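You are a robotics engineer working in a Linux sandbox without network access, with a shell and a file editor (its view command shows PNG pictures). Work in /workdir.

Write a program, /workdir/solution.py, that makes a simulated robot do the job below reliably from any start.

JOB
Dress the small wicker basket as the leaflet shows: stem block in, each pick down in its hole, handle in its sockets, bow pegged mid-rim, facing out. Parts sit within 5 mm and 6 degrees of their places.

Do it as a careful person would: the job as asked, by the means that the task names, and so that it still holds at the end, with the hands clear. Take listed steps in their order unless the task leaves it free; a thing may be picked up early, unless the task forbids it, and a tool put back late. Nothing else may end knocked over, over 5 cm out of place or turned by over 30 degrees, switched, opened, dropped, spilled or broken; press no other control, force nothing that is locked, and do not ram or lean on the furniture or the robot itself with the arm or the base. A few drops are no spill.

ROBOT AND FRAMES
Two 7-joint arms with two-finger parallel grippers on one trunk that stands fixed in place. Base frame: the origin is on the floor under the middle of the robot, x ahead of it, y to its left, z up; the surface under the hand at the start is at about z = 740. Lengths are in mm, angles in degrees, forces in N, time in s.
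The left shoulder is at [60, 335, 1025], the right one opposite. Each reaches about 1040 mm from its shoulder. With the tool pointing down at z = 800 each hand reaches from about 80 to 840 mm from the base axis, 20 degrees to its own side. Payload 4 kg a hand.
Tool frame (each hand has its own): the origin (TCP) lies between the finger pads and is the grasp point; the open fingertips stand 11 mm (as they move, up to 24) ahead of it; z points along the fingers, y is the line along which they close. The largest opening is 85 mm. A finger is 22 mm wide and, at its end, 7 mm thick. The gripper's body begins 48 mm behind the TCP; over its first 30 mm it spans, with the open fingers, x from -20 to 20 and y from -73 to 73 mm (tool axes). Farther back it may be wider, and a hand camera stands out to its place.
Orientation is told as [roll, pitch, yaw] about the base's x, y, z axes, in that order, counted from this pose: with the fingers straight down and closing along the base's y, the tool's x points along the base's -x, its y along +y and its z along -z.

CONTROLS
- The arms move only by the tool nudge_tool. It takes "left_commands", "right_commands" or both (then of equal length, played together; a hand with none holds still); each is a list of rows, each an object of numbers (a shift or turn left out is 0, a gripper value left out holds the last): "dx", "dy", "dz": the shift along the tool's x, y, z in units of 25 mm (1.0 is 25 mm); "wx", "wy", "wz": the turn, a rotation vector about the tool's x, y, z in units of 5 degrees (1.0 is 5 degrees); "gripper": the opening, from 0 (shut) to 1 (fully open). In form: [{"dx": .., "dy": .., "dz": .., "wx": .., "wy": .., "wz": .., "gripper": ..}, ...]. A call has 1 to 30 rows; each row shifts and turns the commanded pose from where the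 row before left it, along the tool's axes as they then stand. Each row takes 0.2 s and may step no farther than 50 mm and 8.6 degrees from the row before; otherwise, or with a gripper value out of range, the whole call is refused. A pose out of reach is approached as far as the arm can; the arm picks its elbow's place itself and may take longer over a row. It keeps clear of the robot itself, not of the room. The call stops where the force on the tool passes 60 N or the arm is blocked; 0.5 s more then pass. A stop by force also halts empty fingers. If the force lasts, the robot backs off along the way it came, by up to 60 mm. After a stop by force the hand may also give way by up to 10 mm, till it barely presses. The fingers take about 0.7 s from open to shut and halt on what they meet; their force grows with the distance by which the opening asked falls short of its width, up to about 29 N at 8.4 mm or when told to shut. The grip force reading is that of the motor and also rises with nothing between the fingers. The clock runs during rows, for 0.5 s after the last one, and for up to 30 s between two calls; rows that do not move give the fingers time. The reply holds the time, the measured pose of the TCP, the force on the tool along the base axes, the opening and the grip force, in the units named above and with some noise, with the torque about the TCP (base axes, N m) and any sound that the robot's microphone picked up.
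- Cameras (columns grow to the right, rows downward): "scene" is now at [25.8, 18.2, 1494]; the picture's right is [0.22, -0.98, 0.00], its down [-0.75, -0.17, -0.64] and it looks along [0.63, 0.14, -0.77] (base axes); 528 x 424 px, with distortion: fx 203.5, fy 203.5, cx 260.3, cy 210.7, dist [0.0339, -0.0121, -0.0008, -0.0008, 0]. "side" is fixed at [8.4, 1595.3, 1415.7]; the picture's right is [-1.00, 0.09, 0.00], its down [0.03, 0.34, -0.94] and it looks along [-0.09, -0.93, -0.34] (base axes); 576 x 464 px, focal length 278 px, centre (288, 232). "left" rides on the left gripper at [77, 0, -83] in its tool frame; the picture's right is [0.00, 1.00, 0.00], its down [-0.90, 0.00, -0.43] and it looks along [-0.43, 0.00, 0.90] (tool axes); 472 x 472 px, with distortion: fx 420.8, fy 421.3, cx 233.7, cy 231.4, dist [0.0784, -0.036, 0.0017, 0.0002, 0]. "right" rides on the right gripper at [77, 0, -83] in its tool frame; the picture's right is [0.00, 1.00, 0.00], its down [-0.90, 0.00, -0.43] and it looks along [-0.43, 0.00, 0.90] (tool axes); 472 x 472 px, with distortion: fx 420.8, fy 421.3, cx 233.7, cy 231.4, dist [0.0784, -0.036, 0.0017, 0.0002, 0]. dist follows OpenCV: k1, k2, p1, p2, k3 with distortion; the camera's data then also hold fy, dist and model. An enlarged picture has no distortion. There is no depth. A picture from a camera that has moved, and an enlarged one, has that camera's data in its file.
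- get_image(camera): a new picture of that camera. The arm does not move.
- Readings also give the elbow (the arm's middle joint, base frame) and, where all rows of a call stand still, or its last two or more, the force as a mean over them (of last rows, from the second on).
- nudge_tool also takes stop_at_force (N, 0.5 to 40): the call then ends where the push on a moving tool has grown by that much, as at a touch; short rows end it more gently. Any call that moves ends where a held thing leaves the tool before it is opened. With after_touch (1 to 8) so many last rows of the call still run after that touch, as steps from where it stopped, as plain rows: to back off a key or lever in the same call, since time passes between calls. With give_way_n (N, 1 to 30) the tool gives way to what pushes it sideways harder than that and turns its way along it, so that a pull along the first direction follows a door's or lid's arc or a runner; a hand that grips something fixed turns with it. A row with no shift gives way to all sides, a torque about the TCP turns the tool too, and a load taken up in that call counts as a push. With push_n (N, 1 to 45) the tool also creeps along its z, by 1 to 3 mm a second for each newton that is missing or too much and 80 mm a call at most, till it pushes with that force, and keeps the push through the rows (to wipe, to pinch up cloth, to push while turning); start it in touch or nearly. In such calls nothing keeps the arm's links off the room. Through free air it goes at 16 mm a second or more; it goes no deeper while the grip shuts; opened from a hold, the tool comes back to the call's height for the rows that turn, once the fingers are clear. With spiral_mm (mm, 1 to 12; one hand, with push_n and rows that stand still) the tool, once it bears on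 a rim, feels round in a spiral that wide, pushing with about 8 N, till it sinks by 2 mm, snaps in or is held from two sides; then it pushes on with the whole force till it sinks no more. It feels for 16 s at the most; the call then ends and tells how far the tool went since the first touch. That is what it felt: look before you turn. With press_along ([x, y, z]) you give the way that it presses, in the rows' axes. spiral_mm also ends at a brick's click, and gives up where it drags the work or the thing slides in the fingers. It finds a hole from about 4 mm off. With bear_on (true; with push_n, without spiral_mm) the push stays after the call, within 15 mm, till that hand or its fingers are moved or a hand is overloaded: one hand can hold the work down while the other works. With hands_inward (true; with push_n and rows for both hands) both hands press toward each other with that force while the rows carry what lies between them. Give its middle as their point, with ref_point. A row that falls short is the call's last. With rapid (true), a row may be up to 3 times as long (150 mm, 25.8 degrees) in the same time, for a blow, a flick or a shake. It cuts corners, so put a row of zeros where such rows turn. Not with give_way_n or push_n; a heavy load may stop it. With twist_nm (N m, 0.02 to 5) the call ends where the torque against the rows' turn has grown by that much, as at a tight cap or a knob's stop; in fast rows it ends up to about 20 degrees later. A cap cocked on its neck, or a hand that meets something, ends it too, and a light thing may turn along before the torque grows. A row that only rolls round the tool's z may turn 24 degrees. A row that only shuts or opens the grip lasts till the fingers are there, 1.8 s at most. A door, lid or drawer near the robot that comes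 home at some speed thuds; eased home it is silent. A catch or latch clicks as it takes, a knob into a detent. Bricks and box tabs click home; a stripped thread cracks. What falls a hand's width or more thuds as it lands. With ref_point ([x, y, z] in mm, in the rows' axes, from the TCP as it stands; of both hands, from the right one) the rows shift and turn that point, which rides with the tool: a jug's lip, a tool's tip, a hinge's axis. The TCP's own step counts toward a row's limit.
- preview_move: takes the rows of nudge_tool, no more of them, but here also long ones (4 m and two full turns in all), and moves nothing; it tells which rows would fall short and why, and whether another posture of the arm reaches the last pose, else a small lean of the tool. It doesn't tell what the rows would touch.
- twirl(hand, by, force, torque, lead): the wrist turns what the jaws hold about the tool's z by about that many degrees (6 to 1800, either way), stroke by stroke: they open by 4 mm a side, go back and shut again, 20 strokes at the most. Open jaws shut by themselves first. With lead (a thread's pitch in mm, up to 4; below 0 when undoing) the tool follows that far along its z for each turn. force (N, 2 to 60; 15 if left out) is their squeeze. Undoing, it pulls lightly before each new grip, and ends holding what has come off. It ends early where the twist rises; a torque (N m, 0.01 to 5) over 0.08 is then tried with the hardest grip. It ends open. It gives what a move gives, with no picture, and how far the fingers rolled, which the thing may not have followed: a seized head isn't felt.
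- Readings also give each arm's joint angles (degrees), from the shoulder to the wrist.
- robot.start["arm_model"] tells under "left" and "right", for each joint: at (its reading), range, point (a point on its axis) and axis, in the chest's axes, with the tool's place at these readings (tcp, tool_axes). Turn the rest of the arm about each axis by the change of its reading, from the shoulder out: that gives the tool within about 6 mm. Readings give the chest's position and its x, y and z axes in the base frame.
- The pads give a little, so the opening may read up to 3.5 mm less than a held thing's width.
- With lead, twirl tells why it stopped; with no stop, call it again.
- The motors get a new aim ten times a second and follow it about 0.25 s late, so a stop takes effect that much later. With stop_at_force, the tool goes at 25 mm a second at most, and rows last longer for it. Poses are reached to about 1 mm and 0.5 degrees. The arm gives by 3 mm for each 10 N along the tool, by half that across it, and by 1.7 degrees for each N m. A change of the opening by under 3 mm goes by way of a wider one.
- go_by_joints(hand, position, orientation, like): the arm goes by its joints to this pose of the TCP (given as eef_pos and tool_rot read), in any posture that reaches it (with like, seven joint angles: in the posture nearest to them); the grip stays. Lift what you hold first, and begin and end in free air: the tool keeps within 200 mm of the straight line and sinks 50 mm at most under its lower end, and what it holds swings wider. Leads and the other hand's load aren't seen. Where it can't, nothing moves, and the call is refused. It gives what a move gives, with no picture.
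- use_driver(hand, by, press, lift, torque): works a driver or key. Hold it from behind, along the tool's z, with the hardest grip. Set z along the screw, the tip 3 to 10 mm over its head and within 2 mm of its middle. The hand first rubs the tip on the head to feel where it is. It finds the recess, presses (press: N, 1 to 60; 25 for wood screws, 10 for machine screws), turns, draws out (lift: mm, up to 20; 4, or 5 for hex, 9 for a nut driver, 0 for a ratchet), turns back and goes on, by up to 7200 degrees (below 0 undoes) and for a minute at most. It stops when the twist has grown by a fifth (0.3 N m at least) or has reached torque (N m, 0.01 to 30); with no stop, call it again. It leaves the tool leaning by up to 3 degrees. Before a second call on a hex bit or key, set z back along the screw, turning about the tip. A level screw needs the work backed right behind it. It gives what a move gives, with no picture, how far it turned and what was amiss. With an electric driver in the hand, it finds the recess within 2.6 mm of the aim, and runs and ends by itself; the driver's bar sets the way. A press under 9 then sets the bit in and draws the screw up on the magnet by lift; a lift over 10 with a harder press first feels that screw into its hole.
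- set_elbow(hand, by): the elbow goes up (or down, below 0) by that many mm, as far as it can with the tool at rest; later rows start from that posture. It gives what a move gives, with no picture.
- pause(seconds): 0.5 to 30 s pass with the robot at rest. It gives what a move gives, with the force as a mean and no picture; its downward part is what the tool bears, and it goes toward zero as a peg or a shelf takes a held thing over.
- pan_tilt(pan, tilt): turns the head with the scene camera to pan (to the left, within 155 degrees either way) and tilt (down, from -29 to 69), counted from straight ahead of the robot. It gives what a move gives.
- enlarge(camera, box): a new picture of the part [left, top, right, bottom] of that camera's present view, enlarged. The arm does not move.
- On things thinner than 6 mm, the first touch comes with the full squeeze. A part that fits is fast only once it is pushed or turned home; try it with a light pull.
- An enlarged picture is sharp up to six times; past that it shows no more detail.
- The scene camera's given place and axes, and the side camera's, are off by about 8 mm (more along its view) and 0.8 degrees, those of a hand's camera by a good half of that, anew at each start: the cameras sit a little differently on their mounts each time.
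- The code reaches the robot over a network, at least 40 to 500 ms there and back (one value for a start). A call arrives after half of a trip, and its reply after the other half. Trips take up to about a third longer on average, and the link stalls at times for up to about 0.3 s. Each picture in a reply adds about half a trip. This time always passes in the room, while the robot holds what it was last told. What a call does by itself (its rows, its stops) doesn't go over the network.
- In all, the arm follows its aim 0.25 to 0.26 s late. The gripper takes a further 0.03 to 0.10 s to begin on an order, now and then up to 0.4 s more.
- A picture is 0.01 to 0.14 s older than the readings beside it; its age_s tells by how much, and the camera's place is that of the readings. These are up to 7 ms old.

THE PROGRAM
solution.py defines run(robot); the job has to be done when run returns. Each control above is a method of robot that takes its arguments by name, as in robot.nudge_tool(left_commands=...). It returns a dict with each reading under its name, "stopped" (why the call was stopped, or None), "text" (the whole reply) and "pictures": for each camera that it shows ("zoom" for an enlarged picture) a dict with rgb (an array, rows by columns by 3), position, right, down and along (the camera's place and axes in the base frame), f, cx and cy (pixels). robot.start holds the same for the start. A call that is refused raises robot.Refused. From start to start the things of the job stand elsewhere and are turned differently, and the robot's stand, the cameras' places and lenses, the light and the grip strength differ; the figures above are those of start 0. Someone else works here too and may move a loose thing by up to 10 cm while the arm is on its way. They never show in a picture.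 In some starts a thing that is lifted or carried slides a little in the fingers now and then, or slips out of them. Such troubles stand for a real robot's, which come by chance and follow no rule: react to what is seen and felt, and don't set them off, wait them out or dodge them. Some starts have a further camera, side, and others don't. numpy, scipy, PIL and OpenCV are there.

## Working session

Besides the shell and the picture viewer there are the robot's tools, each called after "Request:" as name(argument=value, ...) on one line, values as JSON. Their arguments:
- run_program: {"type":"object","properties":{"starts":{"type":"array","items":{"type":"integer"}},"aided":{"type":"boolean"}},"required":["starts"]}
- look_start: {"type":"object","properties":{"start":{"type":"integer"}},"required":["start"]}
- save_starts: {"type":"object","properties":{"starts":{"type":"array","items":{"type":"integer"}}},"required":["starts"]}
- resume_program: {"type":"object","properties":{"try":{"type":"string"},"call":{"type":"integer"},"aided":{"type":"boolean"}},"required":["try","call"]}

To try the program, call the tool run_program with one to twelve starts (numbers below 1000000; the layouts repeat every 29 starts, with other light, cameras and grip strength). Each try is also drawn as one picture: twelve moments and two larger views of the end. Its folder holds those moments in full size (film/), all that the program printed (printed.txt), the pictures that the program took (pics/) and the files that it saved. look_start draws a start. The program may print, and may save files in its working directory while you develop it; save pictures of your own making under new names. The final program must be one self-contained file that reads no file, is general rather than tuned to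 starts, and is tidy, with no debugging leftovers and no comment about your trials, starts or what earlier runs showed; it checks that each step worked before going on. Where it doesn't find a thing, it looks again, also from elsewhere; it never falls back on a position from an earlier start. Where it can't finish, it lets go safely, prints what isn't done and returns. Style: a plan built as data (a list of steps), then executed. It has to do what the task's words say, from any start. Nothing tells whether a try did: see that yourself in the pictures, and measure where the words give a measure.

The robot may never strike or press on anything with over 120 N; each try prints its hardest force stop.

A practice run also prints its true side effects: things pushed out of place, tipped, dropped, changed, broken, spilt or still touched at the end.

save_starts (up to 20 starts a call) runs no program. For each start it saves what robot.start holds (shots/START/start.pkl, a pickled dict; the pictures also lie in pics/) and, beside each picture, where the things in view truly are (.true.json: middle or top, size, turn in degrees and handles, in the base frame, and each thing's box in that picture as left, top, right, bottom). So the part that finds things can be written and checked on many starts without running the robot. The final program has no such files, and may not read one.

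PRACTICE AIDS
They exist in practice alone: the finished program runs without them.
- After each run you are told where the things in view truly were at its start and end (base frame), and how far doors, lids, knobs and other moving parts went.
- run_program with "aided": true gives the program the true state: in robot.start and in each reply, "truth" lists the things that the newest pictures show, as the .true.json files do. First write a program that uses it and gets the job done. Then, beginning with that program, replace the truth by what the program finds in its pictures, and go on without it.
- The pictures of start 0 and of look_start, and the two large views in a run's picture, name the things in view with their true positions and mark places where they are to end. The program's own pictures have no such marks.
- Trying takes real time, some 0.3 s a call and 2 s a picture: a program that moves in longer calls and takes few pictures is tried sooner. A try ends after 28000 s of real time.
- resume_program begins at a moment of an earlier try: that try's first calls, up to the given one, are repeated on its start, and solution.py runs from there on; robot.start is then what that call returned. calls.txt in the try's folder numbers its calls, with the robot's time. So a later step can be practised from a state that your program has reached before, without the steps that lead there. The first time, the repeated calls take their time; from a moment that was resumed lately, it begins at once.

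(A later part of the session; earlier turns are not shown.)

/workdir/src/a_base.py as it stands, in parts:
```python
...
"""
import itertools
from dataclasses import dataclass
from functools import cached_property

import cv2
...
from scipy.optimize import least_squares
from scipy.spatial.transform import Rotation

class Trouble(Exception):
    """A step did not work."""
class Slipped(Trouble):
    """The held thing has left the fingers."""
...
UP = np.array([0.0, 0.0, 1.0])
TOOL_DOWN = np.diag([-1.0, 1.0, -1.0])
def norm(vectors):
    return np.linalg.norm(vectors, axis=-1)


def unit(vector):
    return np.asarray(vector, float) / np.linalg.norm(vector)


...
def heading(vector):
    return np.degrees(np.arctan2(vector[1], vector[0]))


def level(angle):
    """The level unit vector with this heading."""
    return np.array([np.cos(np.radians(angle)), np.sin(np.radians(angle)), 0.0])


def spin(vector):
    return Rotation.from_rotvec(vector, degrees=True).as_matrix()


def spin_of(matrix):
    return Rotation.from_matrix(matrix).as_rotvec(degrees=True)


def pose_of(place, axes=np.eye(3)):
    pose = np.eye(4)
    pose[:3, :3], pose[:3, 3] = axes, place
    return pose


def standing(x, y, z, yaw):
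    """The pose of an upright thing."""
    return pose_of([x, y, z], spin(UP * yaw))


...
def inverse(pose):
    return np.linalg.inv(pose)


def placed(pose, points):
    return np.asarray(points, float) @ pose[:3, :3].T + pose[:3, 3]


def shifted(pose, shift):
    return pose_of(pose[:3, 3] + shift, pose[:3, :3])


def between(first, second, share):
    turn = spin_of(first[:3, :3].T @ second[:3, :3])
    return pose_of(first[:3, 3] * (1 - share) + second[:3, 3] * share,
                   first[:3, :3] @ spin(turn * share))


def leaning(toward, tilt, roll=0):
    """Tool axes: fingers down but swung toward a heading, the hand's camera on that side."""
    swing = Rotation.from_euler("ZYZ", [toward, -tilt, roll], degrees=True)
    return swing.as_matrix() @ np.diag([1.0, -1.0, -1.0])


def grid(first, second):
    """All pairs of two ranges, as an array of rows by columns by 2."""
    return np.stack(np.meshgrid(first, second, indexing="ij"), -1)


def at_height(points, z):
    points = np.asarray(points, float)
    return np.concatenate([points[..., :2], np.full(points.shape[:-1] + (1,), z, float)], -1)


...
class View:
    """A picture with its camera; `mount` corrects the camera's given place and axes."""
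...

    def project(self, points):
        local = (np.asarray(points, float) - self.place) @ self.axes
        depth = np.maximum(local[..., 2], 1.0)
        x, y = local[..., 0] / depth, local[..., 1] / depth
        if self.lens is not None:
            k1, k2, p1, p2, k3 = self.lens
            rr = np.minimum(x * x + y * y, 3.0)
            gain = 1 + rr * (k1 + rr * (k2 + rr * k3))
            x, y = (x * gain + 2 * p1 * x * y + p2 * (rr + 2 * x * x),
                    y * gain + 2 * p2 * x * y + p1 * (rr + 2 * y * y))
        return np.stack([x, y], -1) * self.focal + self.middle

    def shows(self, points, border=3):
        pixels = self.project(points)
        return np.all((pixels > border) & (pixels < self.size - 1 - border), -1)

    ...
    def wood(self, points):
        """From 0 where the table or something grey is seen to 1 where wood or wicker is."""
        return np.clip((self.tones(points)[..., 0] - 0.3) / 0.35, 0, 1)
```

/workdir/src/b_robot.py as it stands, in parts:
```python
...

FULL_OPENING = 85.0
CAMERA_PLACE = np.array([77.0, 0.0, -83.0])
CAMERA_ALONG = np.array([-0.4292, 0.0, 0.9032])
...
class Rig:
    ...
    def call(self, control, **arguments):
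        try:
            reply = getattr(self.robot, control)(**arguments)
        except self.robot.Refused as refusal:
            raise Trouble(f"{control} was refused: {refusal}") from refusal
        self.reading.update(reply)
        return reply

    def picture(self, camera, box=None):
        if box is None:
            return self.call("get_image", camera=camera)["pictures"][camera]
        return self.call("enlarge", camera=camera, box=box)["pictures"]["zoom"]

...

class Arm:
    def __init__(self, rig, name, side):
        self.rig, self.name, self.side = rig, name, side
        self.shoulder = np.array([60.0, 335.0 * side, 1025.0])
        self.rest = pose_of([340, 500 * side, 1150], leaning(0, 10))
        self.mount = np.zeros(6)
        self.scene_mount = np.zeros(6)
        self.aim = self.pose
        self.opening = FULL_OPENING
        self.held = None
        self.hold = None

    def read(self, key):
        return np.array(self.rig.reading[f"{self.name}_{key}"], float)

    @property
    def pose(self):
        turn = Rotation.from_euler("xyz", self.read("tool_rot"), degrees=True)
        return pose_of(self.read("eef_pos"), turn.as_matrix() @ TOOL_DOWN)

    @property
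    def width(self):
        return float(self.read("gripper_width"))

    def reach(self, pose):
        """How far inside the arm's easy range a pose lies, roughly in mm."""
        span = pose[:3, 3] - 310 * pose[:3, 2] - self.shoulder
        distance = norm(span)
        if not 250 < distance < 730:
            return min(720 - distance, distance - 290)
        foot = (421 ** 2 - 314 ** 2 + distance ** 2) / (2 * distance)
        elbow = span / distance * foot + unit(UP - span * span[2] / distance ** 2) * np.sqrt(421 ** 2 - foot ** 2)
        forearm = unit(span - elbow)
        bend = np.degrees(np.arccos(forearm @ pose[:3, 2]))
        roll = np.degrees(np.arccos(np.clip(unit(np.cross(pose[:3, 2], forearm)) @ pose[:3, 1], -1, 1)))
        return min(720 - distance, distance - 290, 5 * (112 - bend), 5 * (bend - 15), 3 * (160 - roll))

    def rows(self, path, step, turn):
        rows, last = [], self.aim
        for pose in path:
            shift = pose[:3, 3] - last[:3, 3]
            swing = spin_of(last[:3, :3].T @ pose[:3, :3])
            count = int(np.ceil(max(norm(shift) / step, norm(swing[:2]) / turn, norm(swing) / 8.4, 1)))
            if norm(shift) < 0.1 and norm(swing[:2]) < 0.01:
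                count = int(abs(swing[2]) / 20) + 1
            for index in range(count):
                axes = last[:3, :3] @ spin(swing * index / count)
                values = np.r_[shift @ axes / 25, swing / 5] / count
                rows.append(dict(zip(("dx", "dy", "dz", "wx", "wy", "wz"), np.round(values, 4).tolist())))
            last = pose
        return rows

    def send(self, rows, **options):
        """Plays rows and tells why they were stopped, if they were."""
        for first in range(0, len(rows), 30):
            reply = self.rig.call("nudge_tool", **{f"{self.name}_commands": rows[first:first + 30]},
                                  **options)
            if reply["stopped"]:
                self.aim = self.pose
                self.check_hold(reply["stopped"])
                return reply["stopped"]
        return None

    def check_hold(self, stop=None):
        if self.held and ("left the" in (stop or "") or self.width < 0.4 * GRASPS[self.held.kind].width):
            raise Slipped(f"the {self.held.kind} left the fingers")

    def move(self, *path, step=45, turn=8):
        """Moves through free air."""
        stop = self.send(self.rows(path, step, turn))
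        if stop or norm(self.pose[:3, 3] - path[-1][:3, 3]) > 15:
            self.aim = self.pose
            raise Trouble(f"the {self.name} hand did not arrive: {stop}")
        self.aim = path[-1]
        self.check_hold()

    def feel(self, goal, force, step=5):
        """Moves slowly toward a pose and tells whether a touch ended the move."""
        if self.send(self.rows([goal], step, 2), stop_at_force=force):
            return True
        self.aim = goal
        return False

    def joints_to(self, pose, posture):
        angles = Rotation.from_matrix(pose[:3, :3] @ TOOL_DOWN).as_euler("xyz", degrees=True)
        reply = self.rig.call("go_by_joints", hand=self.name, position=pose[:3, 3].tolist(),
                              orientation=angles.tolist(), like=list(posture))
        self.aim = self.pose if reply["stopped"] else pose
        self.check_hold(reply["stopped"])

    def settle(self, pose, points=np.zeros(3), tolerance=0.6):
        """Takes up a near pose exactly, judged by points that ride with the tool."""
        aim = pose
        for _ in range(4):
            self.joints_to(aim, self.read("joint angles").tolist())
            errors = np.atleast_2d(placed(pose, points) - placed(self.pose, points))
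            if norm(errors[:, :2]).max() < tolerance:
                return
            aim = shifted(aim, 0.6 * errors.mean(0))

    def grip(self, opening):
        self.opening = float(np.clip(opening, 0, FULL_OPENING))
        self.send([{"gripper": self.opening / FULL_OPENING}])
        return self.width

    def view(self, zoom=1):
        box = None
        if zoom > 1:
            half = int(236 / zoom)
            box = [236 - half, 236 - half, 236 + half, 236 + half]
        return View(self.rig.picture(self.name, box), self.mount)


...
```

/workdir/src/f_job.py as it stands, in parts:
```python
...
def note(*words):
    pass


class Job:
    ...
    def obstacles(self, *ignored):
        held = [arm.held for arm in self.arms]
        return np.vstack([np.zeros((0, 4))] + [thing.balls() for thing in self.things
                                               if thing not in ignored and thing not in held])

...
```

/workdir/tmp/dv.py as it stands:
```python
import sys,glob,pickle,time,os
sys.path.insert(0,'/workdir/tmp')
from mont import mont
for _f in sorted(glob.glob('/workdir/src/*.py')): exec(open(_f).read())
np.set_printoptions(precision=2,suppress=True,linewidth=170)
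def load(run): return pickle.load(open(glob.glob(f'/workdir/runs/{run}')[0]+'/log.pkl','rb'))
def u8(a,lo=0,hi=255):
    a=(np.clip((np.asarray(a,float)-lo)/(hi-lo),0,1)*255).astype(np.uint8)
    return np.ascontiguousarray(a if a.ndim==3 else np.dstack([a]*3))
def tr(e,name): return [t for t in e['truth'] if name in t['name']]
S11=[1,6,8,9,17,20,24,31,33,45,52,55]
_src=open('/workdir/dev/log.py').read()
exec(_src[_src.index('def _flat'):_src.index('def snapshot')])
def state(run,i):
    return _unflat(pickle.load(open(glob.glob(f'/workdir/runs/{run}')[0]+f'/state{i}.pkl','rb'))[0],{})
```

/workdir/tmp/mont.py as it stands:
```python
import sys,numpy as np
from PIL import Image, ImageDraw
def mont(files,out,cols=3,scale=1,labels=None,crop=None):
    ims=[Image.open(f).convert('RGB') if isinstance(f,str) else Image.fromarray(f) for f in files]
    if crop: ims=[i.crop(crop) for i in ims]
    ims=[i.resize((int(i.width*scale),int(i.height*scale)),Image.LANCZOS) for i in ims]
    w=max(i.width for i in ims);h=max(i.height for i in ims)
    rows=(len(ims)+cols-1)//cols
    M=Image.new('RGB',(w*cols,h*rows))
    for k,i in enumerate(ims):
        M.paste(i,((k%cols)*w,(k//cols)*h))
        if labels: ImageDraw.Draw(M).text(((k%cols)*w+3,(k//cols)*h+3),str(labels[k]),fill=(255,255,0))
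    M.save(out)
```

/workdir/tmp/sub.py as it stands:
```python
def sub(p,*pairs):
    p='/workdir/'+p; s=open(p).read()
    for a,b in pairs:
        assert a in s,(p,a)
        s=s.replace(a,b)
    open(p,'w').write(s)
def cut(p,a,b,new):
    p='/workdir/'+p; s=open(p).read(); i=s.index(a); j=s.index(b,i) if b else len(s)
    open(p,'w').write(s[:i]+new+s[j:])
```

```bash
cd /workdir && cp -r src tmp/src_v1 && cat > tmp/t10.py <<'E'
exec(open('/workdir/tmp/dv.py').read())
s=pickle.load(open('/workdir/shots/0/start.pkl','rb'))
for n in ('left','right'): print(n,[j['range'] for j in s['arm_model'][n]['joints']] if 'joints' in s['arm_model'][n] else s['arm_model'][n])
def post(arm,pose):
    span = pose[:3, 3] - 310 * pose[:3, 2] - arm.shoulder
    distance = norm(span)
    foot = (421 ** 2 - 314 ** 2 + distance ** 2) / (2 * distance)
    elbow = span / distance * foot + unit(UP - span * span[2] / distance ** 2) * np.sqrt(421 ** 2 - foot ** 2)
    forearm = unit(span - elbow)
    bend = np.degrees(np.arccos(forearm @ pose[:3, 2]))
    return distance,elbow+arm.shoulder,bend,heading(forearm@pose[:3,:3])
for run in ('021_start0','021_start1','021_start8'):
  for i in range(1,22,2):
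    try: j=state(run,i)
    except Exception: continue
    for a in j.arms:
        if norm(a.pose[:3,3]-a.rest[:3,3])>30 or i==1:
            d,e,b,r=post(a,a.pose); print(run,i,a.name,'%.0f'%d,(e-a.read('elbow')).round(),'bend %.0f roll %.0f'%(b,r),a.read('joint angles').round())
E
python tmp/t10.py
```

```text
left {'at': [1.09, 5.86, -17.17, 82.85, 1.73, 91.55, 161.88], 'range': [[-175.0, 175.0], [-126.0, 126.0], [-175.0, 175.0], [2.0, 145.0], [-175.0, 175.0], [-117.0, 117.0], [-175.0, 175.0]], 'point': [[60.0, 330.0, -128.4], [60.1, 335.4, 0.0], [81.7, 341.3, 209.3], [101.2, 334.9, 418.8], [297.2, 264.0, 424.6], [397.8, 230.9, 427.5], [397.7, 230.7, 260.0]], 'axis': [[0.0, 0.0, -1.0], [0.0191, 0.9998, 0.0], [0.102, -0.0019, 0.9948], [0.3119, 0.9497, -0.0301], [0.95, -0.3111, 0.0271], [0.3112, 0.9503, 0.0], [0.0001, -0.0001, -1.0]], 'slides': [False, False, False, False, False, False, False], 'tcp': [397.8, 230.7, 118.0], 'tool_axes': [[-1.0, 0.0002, -0.0001], [0.0002, 1.0, -0.0001], [0.0001, -0.0001, -1.0]]}
right {'at': [15.66, 20.52, -22.93, 68.86, 7.86, 92.09, 143.0], 'range': [[-175.0, 175.0], [-126.0, 126.0], [-175.0, 175.0], [2.0, 145.0], [-175.0, 175.0], [-117.0, 117.0], [-175.0, 175.0]], 'point': [[60.0, -330.0, -128.4], [61.5, -335.2, 0.0], [134.2, -321.4, 197.0], [201.4, -296.5, 394.9], [363.9, -166.1, 403.4], [448.4, -102.3, 407.3], [448.3, -102.1, 239.9]], 'axis': [[0.0, 0.0, 1.0], [-0.27, 0.9629, 0.0], [-0.3376, -0.0947, -0.9365], [-0.6, 0.7882, 0.1366], [-0.7982, -0.6013, -0.0367], [-0.6017, 0.7987, 0.0], [-0.0002, -0.0001, 1.0]], 'slides': [False, False, False, False, False, False, False], 'tcp': [448.3, -102.1, 97.8], 'tool_axes': [[-1.0, 0.0002, -0.0002], [0.0002, 1.0, 0.0001], [0.0002, 0.0001, -1.0]]}
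021_start0 1 left 514 [  8. -12.  -1.] bend 84 roll -36 [-17.  -5.  18.  93.  -4.  84.  35.]
021_start0 1 right 513 [ 7. 12. -3.] bend 84 roll 36 [-19.  -5.  16.  93.  -4.  84.  35.]
021_start0 3 left 451 [ 4. -2.  1.] bend 53 roll -21 [-10.  -3.   8. 106.  -9.  53.  22.]
021_start0 5 right 439 [-4.  9.  1.] bend 43 roll -48 [ 14.  10. -10. 108.  23.  44. -49.]
021_start0 9 left 620 [-19. -76.  18.] bend 69 roll -75 [ -7.  41. -33.  65.  -0.  66.  60.]
021_start0 11 left 627 [ -49. -104.   35.] bend 67 roll -55 [ -5.  45. -48.  63.  21.  68.  33.]
021_start0 13 right 629 [-50.  88.  26.] bend 58 roll 57 [  6.  47. -41.  62.  18.  58.  36.]
021_start0 15 left 579 [-12. -21.  -1.] bend 57 roll 35 [ 22.  34.  -9.  77.  16.  57. -39.]
021_start0 17 left 682 [-16. -24.  -1.] bend 89 roll 57 [ 22.  47. -13.  45.  10.  89. -62.]
021_start0 19 left 641 [ -5. -13.  -2.] bend 84 roll 16 [ 14.  37.  -4.  60.   2.  84. -17.]
021_start0 21 right 604 [-30.  28.   4.] bend 46 roll -1 [ 35.  39. -16.  71.  15.  47. -10.]
021_start1 1 left 513 [  9. -10.   0.] bend 84 roll -36 [-15.  -5.  20.  93.  -4.  84.  35.]
021_start1 1 right 513 [ 7. 14.  1.] bend 84 roll 36 [-16.  -5.  18.  93.  -4.  84.  35.]
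021_start1 3 left 475 [  1. -25.   1.] bend 52 roll -8 [-53.   5. -50. 100.   3.  52.   4.]
021_start1 5 right 463 [-0. 12. -1.] bend 39 roll 2 [ -2.  13.  -7. 103.   1.  39.   0.]
021_start1 9 right 631 [-77. 125.  65.] bend 53 roll 64 [ -2.  56. -61.  61.  28.  50.  28.]
021_start8 1 left 514 [ 7. -6.  2.] bend 84 roll -36 [-16.  -5.  19.  93.  -4.  84.  35.]
021_start8 1 right 513 [ 9. 10. -0.] bend 84 roll 36 [-15.  -5.  19.  93.  -4.  84.  35.]
021_start8 3 left 548 [  0. -74.  11.] bend 55 roll -11 [-36.  21. -41.  84.  15.  56.  -4.]
021_start8 5 right 550 [  1. -36.   2.] bend 45 roll 3 [ 15.  26.  18.  85. -15.  46.  14.]
```

```bash
cd /workdir && cat > tmp/t11.py <<'E'
exec(open('/workdir/tmp/dv.py').read())
ims=[]
for run,idx in (('021_start0',(74,83,97,18)),('021_start20',(-1,-6,19,23))):
    L=load(run)
    for i in idx:
        while L[i]['cam']=='scene': i-=1
        ims.append(np.ascontiguousarray(L[i]['pic']['rgb'][...,:3]))
mont(ims,'/workdir/tmp/a.png',4,1.0,None)
E
python tmp/t11.py
```

```text
(no output)
```

View /workdir/tmp/a.png

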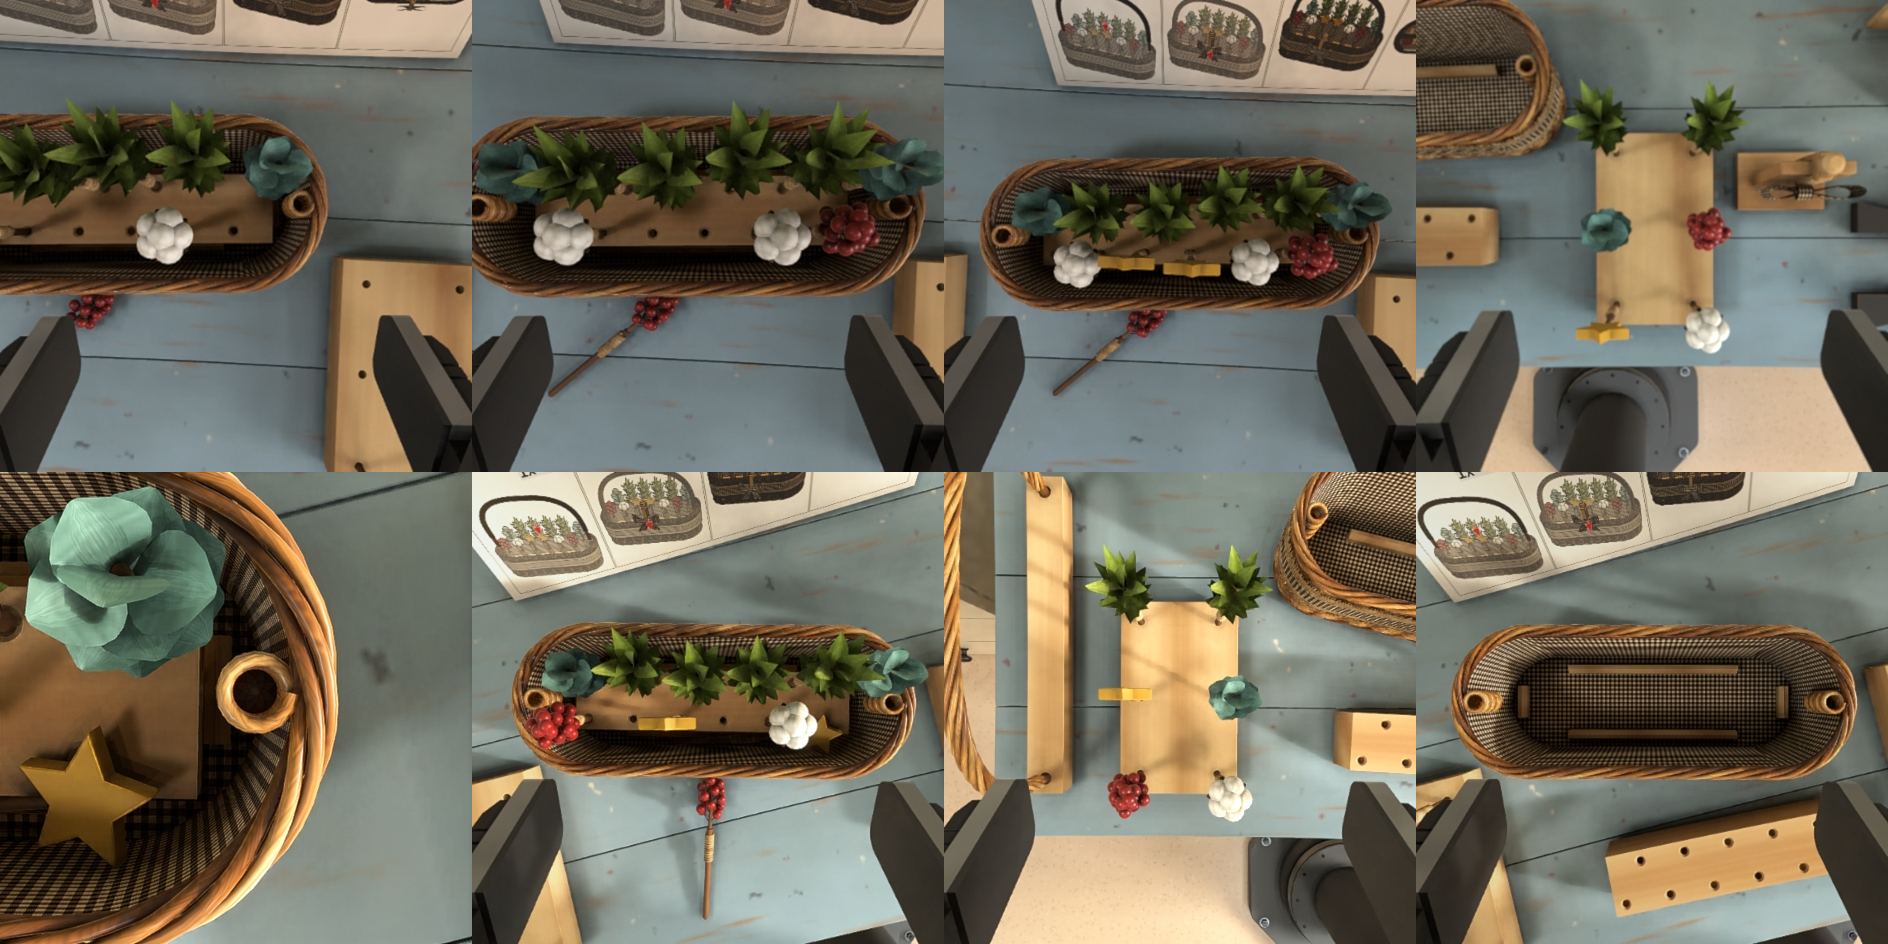

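```bash
cd /workdir && cat > tmp/p1.py <<'E'
exec(open('/workdir/tmp/sub.py').read())
sub('src/a_base.py',
('import itertools\nfrom dataclasses import dataclass\nfrom functools import cached_property\n',
 'import copy\nimport itertools\nfrom contextlib import suppress\nfrom dataclasses import dataclass\nfrom functools import cache, cached_property\n'),
('''def between(first, second, share):
    turn = spin_of(first[:3, :3].T @ second[:3, :3])
    return pose_of(first[:3, 3] * (1 - share) + second[:3, 3] * share,
                   first[:3, :3] @ spin(turn * share))
''','''def turned(point, turn):
    """The pose that turns about a point by a rotation vector."""
    return pose_of(point - spin(turn) @ point, spin(turn))


def turn_between(first, second):
    return spin_of(first[:3, :3].T @ second[:3, :3])


def tilt_of(pose):
    return np.degrees(np.arccos(np.clip(pose[2, 2], -1, 1)))


def between(first, second, share):
    return pose_of(first[:3, 3] * (1 - share) + second[:3, 3] * share,
                   first[:3, :3] @ spin(turn_between(first, second) * share))
'''),
('''def leaning(toward, tilt, roll=0):''','''def leaning(toward, tilt):'''),
('''    swing = Rotation.from_euler("ZYZ", [toward, -tilt, roll], degrees=True)''','''    swing = Rotation.from_euler("ZY", [toward, -tilt], degrees=True)'''),
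('''    def project(self, points):''','''    def within(self, pose):
        """The same view, with its camera told in the frame of this pose."""
        view = copy.copy(self)
        view.place, view.axes = placed(inverse(pose), self.place), pose[:3, :3].T @ self.axes
        return view

    def project(self, points):'''),
)
cut('src/b_robot.py','class Arm:',None,'''class Arm:
    def __init__(self, rig, name, side):
        self.rig, self.name, self.side = rig, name, side
        self.shoulder = np.array([60.0, 335.0 * side, 1025.0])
        self.rest = pose_of([340, 500 * side, 1150], leaning(0, 10))
        self.mount = np.zeros(6)
        self.scene_mount = np.zeros(6)
        self.aim = self.pose
        self.unreached = []
        self.opening = FULL_OPENING
        self.held = None
        self.hold = None
        self.held_width = 0.0

    def read(self, key):
        return np.array(self.rig.reading[f"{self.name}_{key}"], float)

    @property
    def pose(self):
        turn = Rotation.from_euler("xyz", self.read("tool_rot"), degrees=True)
        return pose_of(self.read("eef_pos"), turn.as_matrix() @ TOOL_DOWN)

    @property
    def width(self):
        return float(self.read("gripper_width"))

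    def wrist_and_elbow(self, pose):
        """Their places from the shoulder for a pose, with the elbow at its highest."""
        wrist = pose[:3, 3] - HAND_LENGTH * pose[:3, 2] - self.shoulder
        along, distance = unit(wrist), np.clip(norm(wrist), 250, 730)
        foot = (UPPER_ARM ** 2 - FOREARM ** 2 + distance ** 2) / (2 * distance)
        return wrist, along * foot + unit(UP - along * along[2]) * np.sqrt(UPPER_ARM ** 2 - foot ** 2)

    def reach(self, pose):
        """How far inside the arm's easy range a pose lies, roughly in mm."""
        for other in self.unreached:
            if norm(other[:3, 3] - pose[:3, 3]) < 25 and norm(turn_between(other, pose)) < 12:
                return -30
        wrist, elbow = self.wrist_and_elbow(pose)
        forearm = unit(wrist - elbow) @ pose[:3, :3]
        bend, roll = np.degrees(np.arccos(forearm[2])), abs(heading(forearm))
        return min(720 - norm(wrist), norm(wrist) - 290, 5 * (112 - bend), 5 * (bend - 15), 3 * (160 - roll))

    def lift_elbow(self):
        sag = self.shoulder + self.wrist_and_elbow(self.pose)[1] - self.read("elbow")
        if norm(sag) > 60 and sag[2] > 5:
            with suppress(Trouble):
                self.rig.call("set_elbow", hand=self.name, by=float(sag[2]) + 5)

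    def rows(self, path, step, turn):
        rows, last = [], self.aim
        for pose in path:
            shift, swing = pose[:3, 3] - last[:3, 3], turn_between(last, pose)
            count = int(np.ceil(max(norm(shift) / step, norm(swing[:2]) / turn, norm(swing) / 8.4, 1)))
            for index in range(count):
                axes = last[:3, :3] @ spin(swing * index / count)
                values = np.r_[shift @ axes / 25, swing / 5] / count
                rows.append(dict(zip(("dx", "dy", "dz", "wx", "wy", "wz"), np.round(values, 4).tolist())))
            last = pose
        return rows

    def send(self, rows, **options):
        """Plays rows and tells why they were stopped, if they were."""
        for first in range(0, len(rows), 30):
            stop = self.rig.call("nudge_tool", **{f"{self.name}_commands": rows[first:first + 30]},
                                 **options)["stopped"]
            if stop:
                self.aim = self.pose
                self.check_hold(stop)
                return stop
        return None

    def check_hold(self, stop=None):
        if self.held and ("left the" in (stop or "") or self.width < min(0.4 * self.held_width, 3.0)):
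            raise Slipped(f"the {self.held.kind} left the fingers")

    def move(self, *path, step=45, turn=8):
        """Moves through free air."""
        stop = self.send(self.rows(path, step, turn))
        if not stop and norm(self.pose[:3, 3] - path[-1][:3, 3]) > 15:
            self.unreached.append(path[-1])
            self.aim, stop = self.pose, "it fell short"
        if stop:
            raise Trouble(f"the {self.name} hand did not arrive: {stop}")
        self.aim = path[-1]
        self.check_hold()

    def wait(self, rows=1):
        self.send([{"dx": 0.0}] * rows)

    def feel(self, goal, force, step=5):
        """Moves slowly toward a pose and tells whether a touch ended the move."""
        if self.send(self.rows([goal], step, 2), stop_at_force=force):
            return True
        self.aim = goal
        self.check_hold()
        return False

    def probe(self, sway):
        """Sways the hand to both sides; gives the torque (N m) with which its load is held from below."""
        middle, torques = self.aim, []
        for sign in (1, -1):
            self.move(shifted(middle, sway * sign))
            torques.append(self.read("moment") @ np.cross(UP, unit(sway)))
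        self.move(middle)
        note("probe", np.array(torques) * 100)
        return abs(torques[0] - torques[1])

    def joints_to(self, pose, posture):
        angles = Rotation.from_matrix(pose[:3, :3] @ TOOL_DOWN).as_euler("xyz", degrees=True)
        stop = self.rig.call("go_by_joints", hand=self.name, position=pose[:3, 3].tolist(),
                             orientation=angles.tolist(), like=list(posture))["stopped"]
        self.aim = self.pose if stop else pose
        self.check_hold(stop)
        if stop:
            raise Trouble(f"the {self.name} hand did not arrive: {stop}")

    def settle(self, pose, points=np.zeros(3), tolerance=0.6):
        """Takes up a near pose exactly, judged by points that ride with the tool."""
        aim = pose
        for _ in range(3):
            self.joints_to(aim, self.read("joint angles").tolist())
            errors = np.atleast_2d(placed(pose, points) - placed(self.pose, points))
            if norm(errors[:, :2]).max() < tolerance:
                return
            aim = shifted(aim, 0.6 * errors.mean(0))

    def grip(self, opening):
        self.opening = float(np.clip(opening, 0, FULL_OPENING))
        self.send([{"gripper": self.opening / FULL_OPENING}])
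        return self.width

    def view(self):
        self.wait()
        return View(self.rig.picture(self.name), self.mount)


def viewing(point, distance, axes):
    """The tool pose at which the hand's camera looks at a point."""
    return pose_of(point - axes @ (CAMERA_PLACE + CAMERA_ALONG * distance), axes)
''')
sub('src/b_robot.py',('FULL_OPENING = 85.0\n','UPPER_ARM, FOREARM, HAND_LENGTH = 421.0, 314.0, 310.0\nFULL_OPENING = 85.0\n'))
E
python tmp/p1.py
cat > src/c_parts.py <<'E'


# ---------------------------------------------------------------- the kit
# A thing's frame has its origin at the middle of its foot; x points from front to back.
# The bow's origin is the top of its peg's slot.

TABLE = 740.0
BLOCK = np.array([56.0, 252.0, 45.0])
RACK = np.array([190.0, 116.0, 40.0])
HOLDER = np.array([312.0, 36.0, 34.0])
STAND = np.array([60.0, 90.0, 12.0])
RIM_TOP, RIM_RADIUS, RIM_STRAIGHT = 110.0, 56.0, 98.0
HANDLE_TOP, HANDLE_SPAN = 195.0, 141.0
KNOB = 24.0
STEM = 6.0
LENGTHS = {"berry": 155, "cotton": 149, "star": 166, "eucalyptus": 171, "willow": 205}

RACK_FEET = np.array([(x, y, 10.0) for x in (-75, 0, 75) for y in (-38, 38)])
HANDLE_IN_HOLDER = pose_of([0, 0, 8.0])
BOW_ON_STAND = pose_of([0, 0, 111.0])

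# The leaflet: the block's back row and its front row, each from left to right.
BLOCK_HOLES = np.array([(18, 94.5 - 42 * index, 45) for index in range(6)]
                       + [(-18, 115.5 - 42 * index, 45) for index in range(6)])
LEAFLET = ["eucalyptus", "willow", "willow", "willow", "willow", "eucalyptus",
           "berry", "cotton", "star", "star", "cotton", "berry"]
HOLE_DEPTH, SOCKET_DEPTH = 35.0, 33.0
BLOCK_SEAT = pose_of([0, 0, 6.0])
HANDLE_SEATS = [standing(0, 0, 105 - SOCKET_DEPTH, yaw) for yaw in (-90, 90)]
BOW_SEAT = pose_of([-RIM_RADIUS, 0, RIM_TOP])


def rectangle(size, grow=0.0, pitch=4.0):
    """Points along the outline of a box's top, and the outward directions there."""
    points, normals = [], []
    for axis, sign in itertools.product((0, 1), (-1, 1)):
        normal, along = np.eye(3)[axis] * sign, np.eye(3)[1 - axis]
        reach = size[1 - axis] / 2 + grow - pitch
        for offset in np.linspace(-reach, reach, int(2 * reach / pitch) + 1):
            points.append(normal * (size[axis] / 2 + grow) + along * offset + UP * size[2])
            normals.append(normal)
    return np.array(points), np.array(normals)


def oval(radius, z, pitch=4.0):
    """Points along the basket's rim at this radius, and the outward directions there."""
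    points, normals = [], []
    for sign in (-1, 1):
        for y in np.arange(-RIM_STRAIGHT, RIM_STRAIGHT, pitch):
            points.append([sign * radius, sign * y, z])
            normals.append([sign, 0, 0])
        for angle in np.arange(0, 180, np.degrees(pitch / radius)):
            points.append(sign * (level(angle) * radius + [0, RIM_STRAIGHT, 0]) + UP * z)
            normals.append(sign * level(angle))
    return np.array(points), np.array(normals, float)


def filled(size, pitch=4.0):
    """Points all over a box's top."""
    spans = [np.linspace(-side / 2 + pitch / 2, side / 2 - pitch / 2, int(side / pitch)) for side in size[:2]]
    return at_height(grid(*spans).reshape(-1, 2), size[2])


def balls(points, radius):
    """Rows of (x, y, z, radius)."""
    points = np.reshape(points, (-1, 3))
    return np.c_[points, np.full(len(points), radius, float)]


def box_balls(size, radius=10):
    return np.vstack([balls(at_height(filled(size, 1.6 * radius), z), radius)
                      for z in np.arange(size[2] - radius, 0, -2 * radius)])


def head_balls(kind, *parts):
    return np.array([(0, y, LENGTHS[kind] - depth, radius) for y, depth, radius in parts], float)


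def handle_line():
    """Points along the handle, from one peg's tip to the other's."""
    arch = [(HANDLE_SPAN * np.cos(angle), 0, 50 + (HANDLE_TOP - 50) * np.sin(angle) ** 0.8)
            for angle in np.linspace(0, np.pi, 47)[1:-1]]
    leg = np.array([(HANDLE_SPAN, 0, z) for z in range(6, 62, 9)])
    return np.vstack([leg, arch, leg[::-1] * [-1, 1, 1]])


HEADS = {
    "willow": head_balls("willow", (0, 12, 9), (0, 28, 19), (0, 44, 20), (0, 60, 20), (0, 78, 16)),
    "eucalyptus": head_balls("eucalyptus", (0, 16, 16), (0, 33, 18.5), (0, 52, 18)),
    "berry": head_balls("berry", (0, 17, 16.5), (0, 25, 15)),
    "cotton": head_balls("cotton", (0, 16.5, 16.5)),
    "star": head_balls("star", (0, 4, 4), (0, 11, 6), (0, 20, 7), (-8, 17, 6), (8, 17, 6),
                       (-15, 15, 4), (15, 15, 4), (-9, 31, 5), (9, 31, 5)),
}
SHAPES = {
    "block": box_balls(BLOCK), "rack": box_balls(RACK), "holder": box_balls(HOLDER),
    "stand": np.vstack([box_balls(STAND, 8),
                        balls([(0, y, z) for y in range(-24, 25, 12) for z in range(21, 106, 12)], 7)]),
    "basket": np.vstack([balls(oval(RIM_RADIUS, RIM_TOP - 6, 6)[0], 6)]
                        + [balls(oval(RIM_RADIUS - 8 + z / 16, z, 11)[0], 6) for z in (88, 70, 52, 34, 14)]),
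    "handle": balls(handle_line(), 7),
    "bow": np.vstack([balls([UP * KNOB], 9), balls([(x, 0, z) for x in (-8, 8) for z in range(-45, 10, 9)], 6),
                      balls([(-16, y, z) for y in range(-32, 33, 16) for z in (-20, -38, -56, -74)], 9)]),
    **{kind: np.vstack([balls([UP * z for z in range(4, LENGTHS[kind] - 25, 8)], 3.5), head])
       for kind, head in HEADS.items()},
}


@dataclass(eq=False)
class Thing:
    """`home` is where it stood in the kit; `lost` says that it has to be looked for."""
    kind: str
    pose: np.ndarray
    home: np.ndarray
    support: "Thing" = None
    lost: bool = False

    def balls(self, pose=None):
        shape = SHAPES[self.kind]
        return np.c_[placed(self.pose if pose is None else pose, shape[:, :3]), shape[:, 3]]
E
cat > src/e_room.py <<'E'


# ---------------------------------------------------------------- keeping clear

def fingertip(opening):
    """How far the fingertips stand ahead of the TCP."""
    return np.interp(opening, [35, 56, 70, 85], [24, 20, 16, 11])


@cache
def hand_boxes(opening):
    """The hand as boxes in the tool frame: their middles and half sizes."""
    inner, tip = opening / 2, fingertip(opening)
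    finger = [(-11, 11, inner, inner + 6.5, tip - 7, tip), (-11, 11, inner, inner + 13, tip - 39, tip - 7),
              (-20, 20, inner, inner + 32, tip - 70, tip - 41)]
    spans = finger + [(x0, x1, -y1, -y0, z0, z1) for x0, x1, y0, y1, z0, z1 in finger] + [
        (-20, 20, -68, 68, -95, -48), (-38, 38, -38, 38, -130, -95), (-55, -30, -20, 20, -125, -80),
        (35, 100, -15, 15, -118, -80), (-45, 82, -52, 52, -165, -130), (-46, 46, -46, 46, -350, -165)]
    spans = np.reshape(spans, (-1, 3, 2))
    return spans.mean(2), (spans[..., 1] - spans[..., 0]) / 2


def table_gap(pose, opening):
    middles, halves = hand_boxes(opening)
    return (pose[2, 3] + middles @ pose[2, :3] - halves @ np.abs(pose[2, :3])).min() - TABLE


def hand_gap(pose, opening, obstacles):
    """The least distance from the hand to some balls."""
    middles, halves = hand_boxes(opening)
    local = (obstacles[:, :3] - pose[:3, 3]) @ pose[:3, :3]
    near = (np.abs(local[:, 0]) < 135) & (np.abs(local[:, 1]) < 105) & (local[:, 2] < 62)
    beyond = np.abs(local[near, None] - middles) - halves
    return (norm(beyond.clip(0)) + beyond.max(2).clip(max=0) - obstacles[near, 3:]).min(initial=20)


def ball_gap(first, second):
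    low, high = first[:, :3].min(0) - 55, first[:, :3].max(0) + 55
    second = second[np.all((second[:, :3] > low) & (second[:, :3] < high), 1)]
    return (cdist(first[:, :3], second[:, :3]) - first[:, 3:] - second[:, 3]).min(initial=20)


def gap_at(arm, pose, obstacles):
    """The least distance from the hand, and what it holds, to the obstacles and the table."""
    opening = round(arm.width)
    gap = min(hand_gap(pose, opening, obstacles), table_gap(pose, opening))
    if arm.held is None:
        return gap
    load = arm.held.balls(pose @ arm.hold)
    return min(gap, ball_gap(load, obstacles), (load[:, 2] - load[:, 3]).min() - TABLE)


def poses_along(path, pitch=12):
    for first, second in zip(path, path[1:]):
        count = int((norm(second[:3, 3] - first[:3, 3]) + 2.5 * norm(turn_between(first, second))) / pitch) + 1
        for share in np.arange(1, count + 1) / count:
            yield between(first, second, share)


def detours(arm, start, goal):
    """Ways from one pose to another, as lists of poses, the shortest first."""
    middle = between(start, goal, 0.5)
    facing = heading(middle[:3, 3] - arm.shoulder)
    middles = [middle] + [pose_of(middle[:3, 3], leaning(facing, tilt)) for tilt in (20, 0, 40)]
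    asides = [np.zeros(3)] + [level(angle) * size for size in (60, 130) for angle in range(0, 360, 45)]
    options = [(0, [goal])]
    for rise, aside, (rank, middle) in itertools.product((0, 35, 70, 120, 180), asides, enumerate(middles)):
        top = max(start[2, 3], goal[2, 3]) + rise
        path = [shifted(pose, UP * (top - pose[2, 3])) for pose in (start, shifted(middle, aside), goal)]
        cost = 1 + rise + norm(aside) + 90 * min(rank, 1) + rank
        options += [(cost, path + [goal]), (cost + 60, [path[0], path[1], goal]),
                    (cost + 60, path[1:] + [goal]), (cost + 100, [path[1], goal])]
    return [path for _, path in sorted(options, key=lambda option: option[0])]


def route(arm, goal, obstacles):
    """Waypoints to a pose that keep the hand and its load clear and in reach."""
    start = arm.aim
    ends = [(pose[:3, 3], gap_at(arm, pose, obstacles)) for pose in (start, goal)]

    def passable(path, margin, slope, least_reach):
        if min(map(arm.reach, path)) < least_reach:
            return False
        for pose in poses_along([start] + path):
            needed = min(margin, *(gap - 1.5 + slope * norm(pose[:3, 3] - place) for place, gap in ends))
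            if arm.reach(pose) < least_reach or gap_at(arm, pose, obstacles) < needed:
                return False
        return True

    paths = detours(arm, start, goal)
    for margin, slope, least_reach in ((14, 0.12, 8), (7, 0.03, -8), (3, -0.03, -12)):
        least_reach = min(least_reach, arm.reach(start) - 3, arm.reach(goal) - 3)
        for path in paths:
            if passable(path, margin, slope, least_reach):
                return path
        note("route loosened")
    raise Trouble(f"no free way for the {arm.name} hand")


def way_out(thing, obstacles):
    """The direction in which a thing is best drawn out from among the others."""
    axis = thing.pose[:3, 2]
    ways = [UP] + [way for way in (unit(UP + axis), axis) if way[2] > 0.3 and tilt_of(thing.pose) > 5]
    return max(ways, key=lambda way: sum(
        min(3, ball_gap(thing.balls(shifted(thing.pose, way * distance)), obstacles))
        for distance in range(5, 70, 8)))


# ---------------------------------------------------------------- choosing poses

@dataclass(eq=False)
class Pinch:
    """A way to hold a thing, in the thing's frame. A `straight` one is entered along the fingers."""
    tool: np.ndarray
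    point: np.ndarray
    width: float
    cost: float
    room: float = 16
    straight: bool = False


@dataclass(eq=False)
class Move:
    """A thing's way in one hand to a seat on a base, or without a base to a place on the table.

    `drop` is the height over the seat at which it is let go; the hand comes and leaves by `ways`.
    """
    arm: Arm
    thing: Thing
    pinch: Pinch
    base: Thing
    seat: np.ndarray
    drop: float
    ways: tuple
    misses: int = 0

    @property
    def goal(self):
        return self.base.pose @ self.seat if self.base else self.seat


# The height and width that are pinched, how far ahead of the TCP, and the hand's headings.
ALL_ROUND = tuple(range(-100, 101, 10))
GRIPS = {
    "block": (42, 56, 14, (-90, 90)), "handle": (HANDLE_TOP, 14, 10, (0, 180)), "bow": (KNOB, 17, 16, (0,)),
    "willow": (180, 40, 12, ALL_ROUND), "eucalyptus": (149, 36, 14, ALL_ROUND),
    "berry": (138, 33, 15, ALL_ROUND), "cotton": (132, 33, 15, ALL_ROUND), "star": (151, 38, 15, (0, 180)),
}
DROPS = {"block": range(20, 46, 2), "handle": (0,), "bow": (0,), **dict.fromkeys(LENGTHS, range(0, 25, 3))}


@cache
def upright_pinches(kind):
    height, width, ahead, headings = GRIPS[kind]
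    sways = range(-40, 41, 10) if kind == "handle" else (0,)
    pinches = []
    for toward, tilt, sway in itertools.product(headings, range(0, 51, 5), sways):
        axes = spin(level(toward) * sway) @ leaning(toward, tilt)
        pinches.append(Pinch(pose_of(UP * height - axes[:, 2] * ahead, axes), UP * height, width,
                             0.05 * abs(tilt - 10) + 0.15 * abs(sway), 10 if kind == "block" else 16))
    return pinches


@cache
def fallen_pinches(kind):
    """Pinches from all sides, on a pick's head or on its stem."""
    height, width, ahead, _ = GRIPS[kind]
    pinches = []
    for toward in range(0, 360, 15):
        for tilt in range(-60, 61, 10) if kind != "star" else ():
            axes = leaning(toward, tilt)
            pinches.append(Pinch(pose_of(UP * height - axes[:, 2] * ahead, axes), UP * height, width + 2,
                                 2 + 0.05 * abs(tilt), 20))
        for up, tilt, side, depth in itertools.product(range(45, height - 20, 10), range(40, 121, 10),
                                                       (1, -1), (12, 7, 3.5)):
            axes = leaning(toward, tilt * side)
            sine, cosine = np.sin(np.radians(tilt)), abs(np.cos(np.radians(tilt)))
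            tool = pose_of(UP * up - axes[:, 2] * (fingertip(0) - (depth - 11 * cosine) / sine), axes)
            if hand_gap(tool, STEM, HEADS[kind]) > 5:
                pinches.append(Pinch(tool, UP * up, STEM, 5 - depth / 3 + 0.03 * (height - up), 18, True))
    return pinches


def hand_way(pose, opening, straight, obstacles):
    """The gap that the hand keeps on its better way to or from a pose, and that way."""
    ways = [-pose[:3, 2]] if straight else [UP, -pose[:3, 2]]
    gaps = []
    for way in ways:
        gaps.append(min(hand_gap(shifted(pose, way * distance), opening, obstacles)
                        for distance in (0, 15, 35, 60)))
        if gaps[-1] > 3:
            break
    return max(gaps), ways[np.argmax(gaps)]


def ending(arms, tool, pinch, drops, obstacles):
    """How a pinch can end at a tool pose: (score, each arm's reach, drop, the way out), or None."""
    if tool[2, 2] > 0.1:
        return None
    reaches = [min(60, arm.reach(tool), arm.reach(shifted(tool, UP * 112))) for arm in arms]
    if max(reaches) < 0 or hand_gap(shifted(tool, UP * max(drops)), pinch.width + 6, obstacles) < -1:
        return None
    options = []
    for drop in drops:
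        pose = shifted(tool, UP * drop)
        gap = min(table_gap(pose, pinch.width), hand_gap(pose, pinch.width, obstacles),
                  hand_gap(pose, pinch.width + 6, obstacles))
        if gap > -1:
            free, way = hand_way(pose, pinch.width + 6, pinch.straight, obstacles)
            gap = min(gap, free, hand_gap(shifted(pose, UP * 25), pinch.width, obstacles))
        if gap > -1:
            options.append((1.5 * min(gap, 3) - 0.4 * drop, reaches, drop, way))
        if gap > 3:
            break
    return max(options, key=lambda option: option[0], default=None)


def plan_move(arms, thing, pinches, base, seats, obstacles):
    """The best way to take a thing so that it can go to one of the seats, or None."""
    best, best_score, endings = None, -np.inf, {}
    for pinch in sorted(pinches, key=lambda pinch: pinch.cost):
        start, opening = thing.pose @ pinch.tool, pinch.width + pinch.room
        if start[2, 2] > -0.45 or 16.7 - pinch.cost < best_score or table_gap(start, pinch.width) < 0.3:
            continue
        reaches = [min(arm.reach(start), arm.reach(shifted(start, UP * 70))) for arm in arms]
        if max(reaches) < 0 or hand_gap(start, opening, obstacles) < 0.5:
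            continue
        gap, way = hand_way(start, opening, pinch.straight, obstacles)
        if gap < 0.5:
            continue
        for seat in seats:
            tool = (base.pose @ seat if base else seat) @ pinch.tool
            key = (pinch.width, (tool.round(2) + 0.0).tobytes())
            if key not in endings:
                endings[key] = ending(arms, tool, pinch, DROPS[thing.kind], obstacles)
            if endings[key]:
                score, there, drop, way_back = endings[key]
                both = np.minimum(reaches, there)
                score += 0.5 * min(gap, 10) + 0.12 * both.max() - pinch.cost
                if both.max() >= 0 and score > best_score:
                    best = Move(arms[both.argmax()], thing, pinch, base, seat, drop, (way, way_back))
                    best_score = score
    return best


def plan_look(arm, point, distance, toward, slant, obstacles):
    """A pose from which the hand's camera looks down on a point, slanting toward a heading."""
    options = []
    for swing, tilt, extra in itertools.product(range(-90, 91, 15), range(-15, 66, 10), (0, 40, -30, 90, 140)):
        axes = leaning(toward + swing, tilt)
        wanted = leaning(toward, slant)[:, 2]
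        off = np.degrees(np.arccos(np.clip(axes @ CAMERA_ALONG @ wanted, -1, 1)))
        options.append((abs(swing) / 3 + 2.5 * off + abs(extra) / 3, viewing(point, distance + extra, axes)))
    for _, pose in sorted(options, key=lambda option: option[0]):
        if arm.reach(pose) > 12 and gap_at(arm, pose, obstacles) > 15:
            return pose
    raise Trouble(f"the {arm.name} camera cannot be brought over {np.round(point)}")


def plan_touch(arm, points, obstacles):
    """A pose at which the shut fingers' lowest edge lies on the first point and can go on to the others."""
    options = []
    for toward, tilt in itertools.product(range(-90, 91, 15), range(0, 46, 5)):
        axes = leaning(toward, tilt)
        poses = [pose_of(point - axes @ [-min(tilt, 9), 0, fingertip(0)], axes) for point in points]
        reach = min(arm.reach(shifted(pose, UP * rise)) for pose in poses for rise in (0, 70))
        gap = min(hand_gap(shifted(pose, UP * rise), 0, obstacles) for pose in poses for rise in (-4, 25))
        turn = norm(turn_between(arm.aim, poses[0]))
        if reach > 0 and gap > 0:
            options.append((min(gap, 8) + 0.1 * min(reach, 30) - 0.15 * tilt - 0.02 * turn, poses[0]))
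    if not options:
        raise Trouble(f"the fingers cannot be brought to {np.round(points[0])}")
    return max(options, key=lambda option: option[0])[1]


def plan_showing(arm, tip, length, spots, backdrop, obstacles):
    """Up to three poses that show a held rod to the head camera from different sides."""
    rod = tip + UP * np.linspace(-12, length, 6)[:, None]

    def shown(pose):
        if arm.reach(pose) < 15:
            return False
        points = placed(pose @ arm.hold, rod)
        side = np.cross(unit(points[-1] - points[0]), unit(backdrop.place - points[0]))
        around = points[:, None] + unit(side) * np.arange(-20, 21, 4)[:, None]
        if norm(side) < 0.4 or not backdrop.shows(around).all() or backdrop.wood(around).mean() > 0.06:
            return False
        sights = points[[1, -1], None] + unit(backdrop.place - points[0]) * np.arange(20, 420, 15)[:, None]
        return hand_gap(pose, round(arm.width), balls(sights, 0)) > 6 and gap_at(arm, pose, obstacles) > 12

    upright = inverse(arm.hold)[:3, :3]
    best = (-1, [])
    for spot in spots:
        facing = heading(spot - (arm.shoulder + backdrop.place) / 2)
        poses = {}
        for swing, share in itertools.product(range(-90, 91, 15), (0.3, 0, 0.65, 1, -0.4)):
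            toward = facing + swing
            tilted = spin(UP * (toward - heading(upright[:, 1]) - 90)) @ upright
            axes = between(pose_of(spot, leaning(toward, 0)), pose_of(spot, tilted), share)[:3, :3]
            pose = pose_of(spot - axes @ placed(arm.hold, tip), axes)
            if swing not in poses and shown(pose):
                poses[swing] = pose
        for first, last in itertools.combinations(sorted(poses), 2):
            middle = min(poses, key=lambda swing: abs(2 * swing - first - last))
            score = min(last - first, 120) - 0.1 * (abs(first) + abs(last)) - 0.2 * abs(2 * middle - first - last)
            if score > best[0]:
                best = (score, [poses[swing] for swing in sorted({first, middle, last})])
        if best[0] > 100:
            break
    if best[0] < 35:
        raise Trouble(f"the {arm.held.kind} cannot be shown to the head camera")
    return sorted((best[1], best[1][::-1]), key=lambda poses: norm(turn_between(arm.aim, poses[0])))[0]
E
python - <<'E'
exec(open('/workdir/tmp/sub.py').read())
sub('src/a_base.py',('from scipy.spatial.transform','from scipy.spatial.distance import cdist\nfrom scipy.spatial.transform'))
E
```

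```text
(no output)
```

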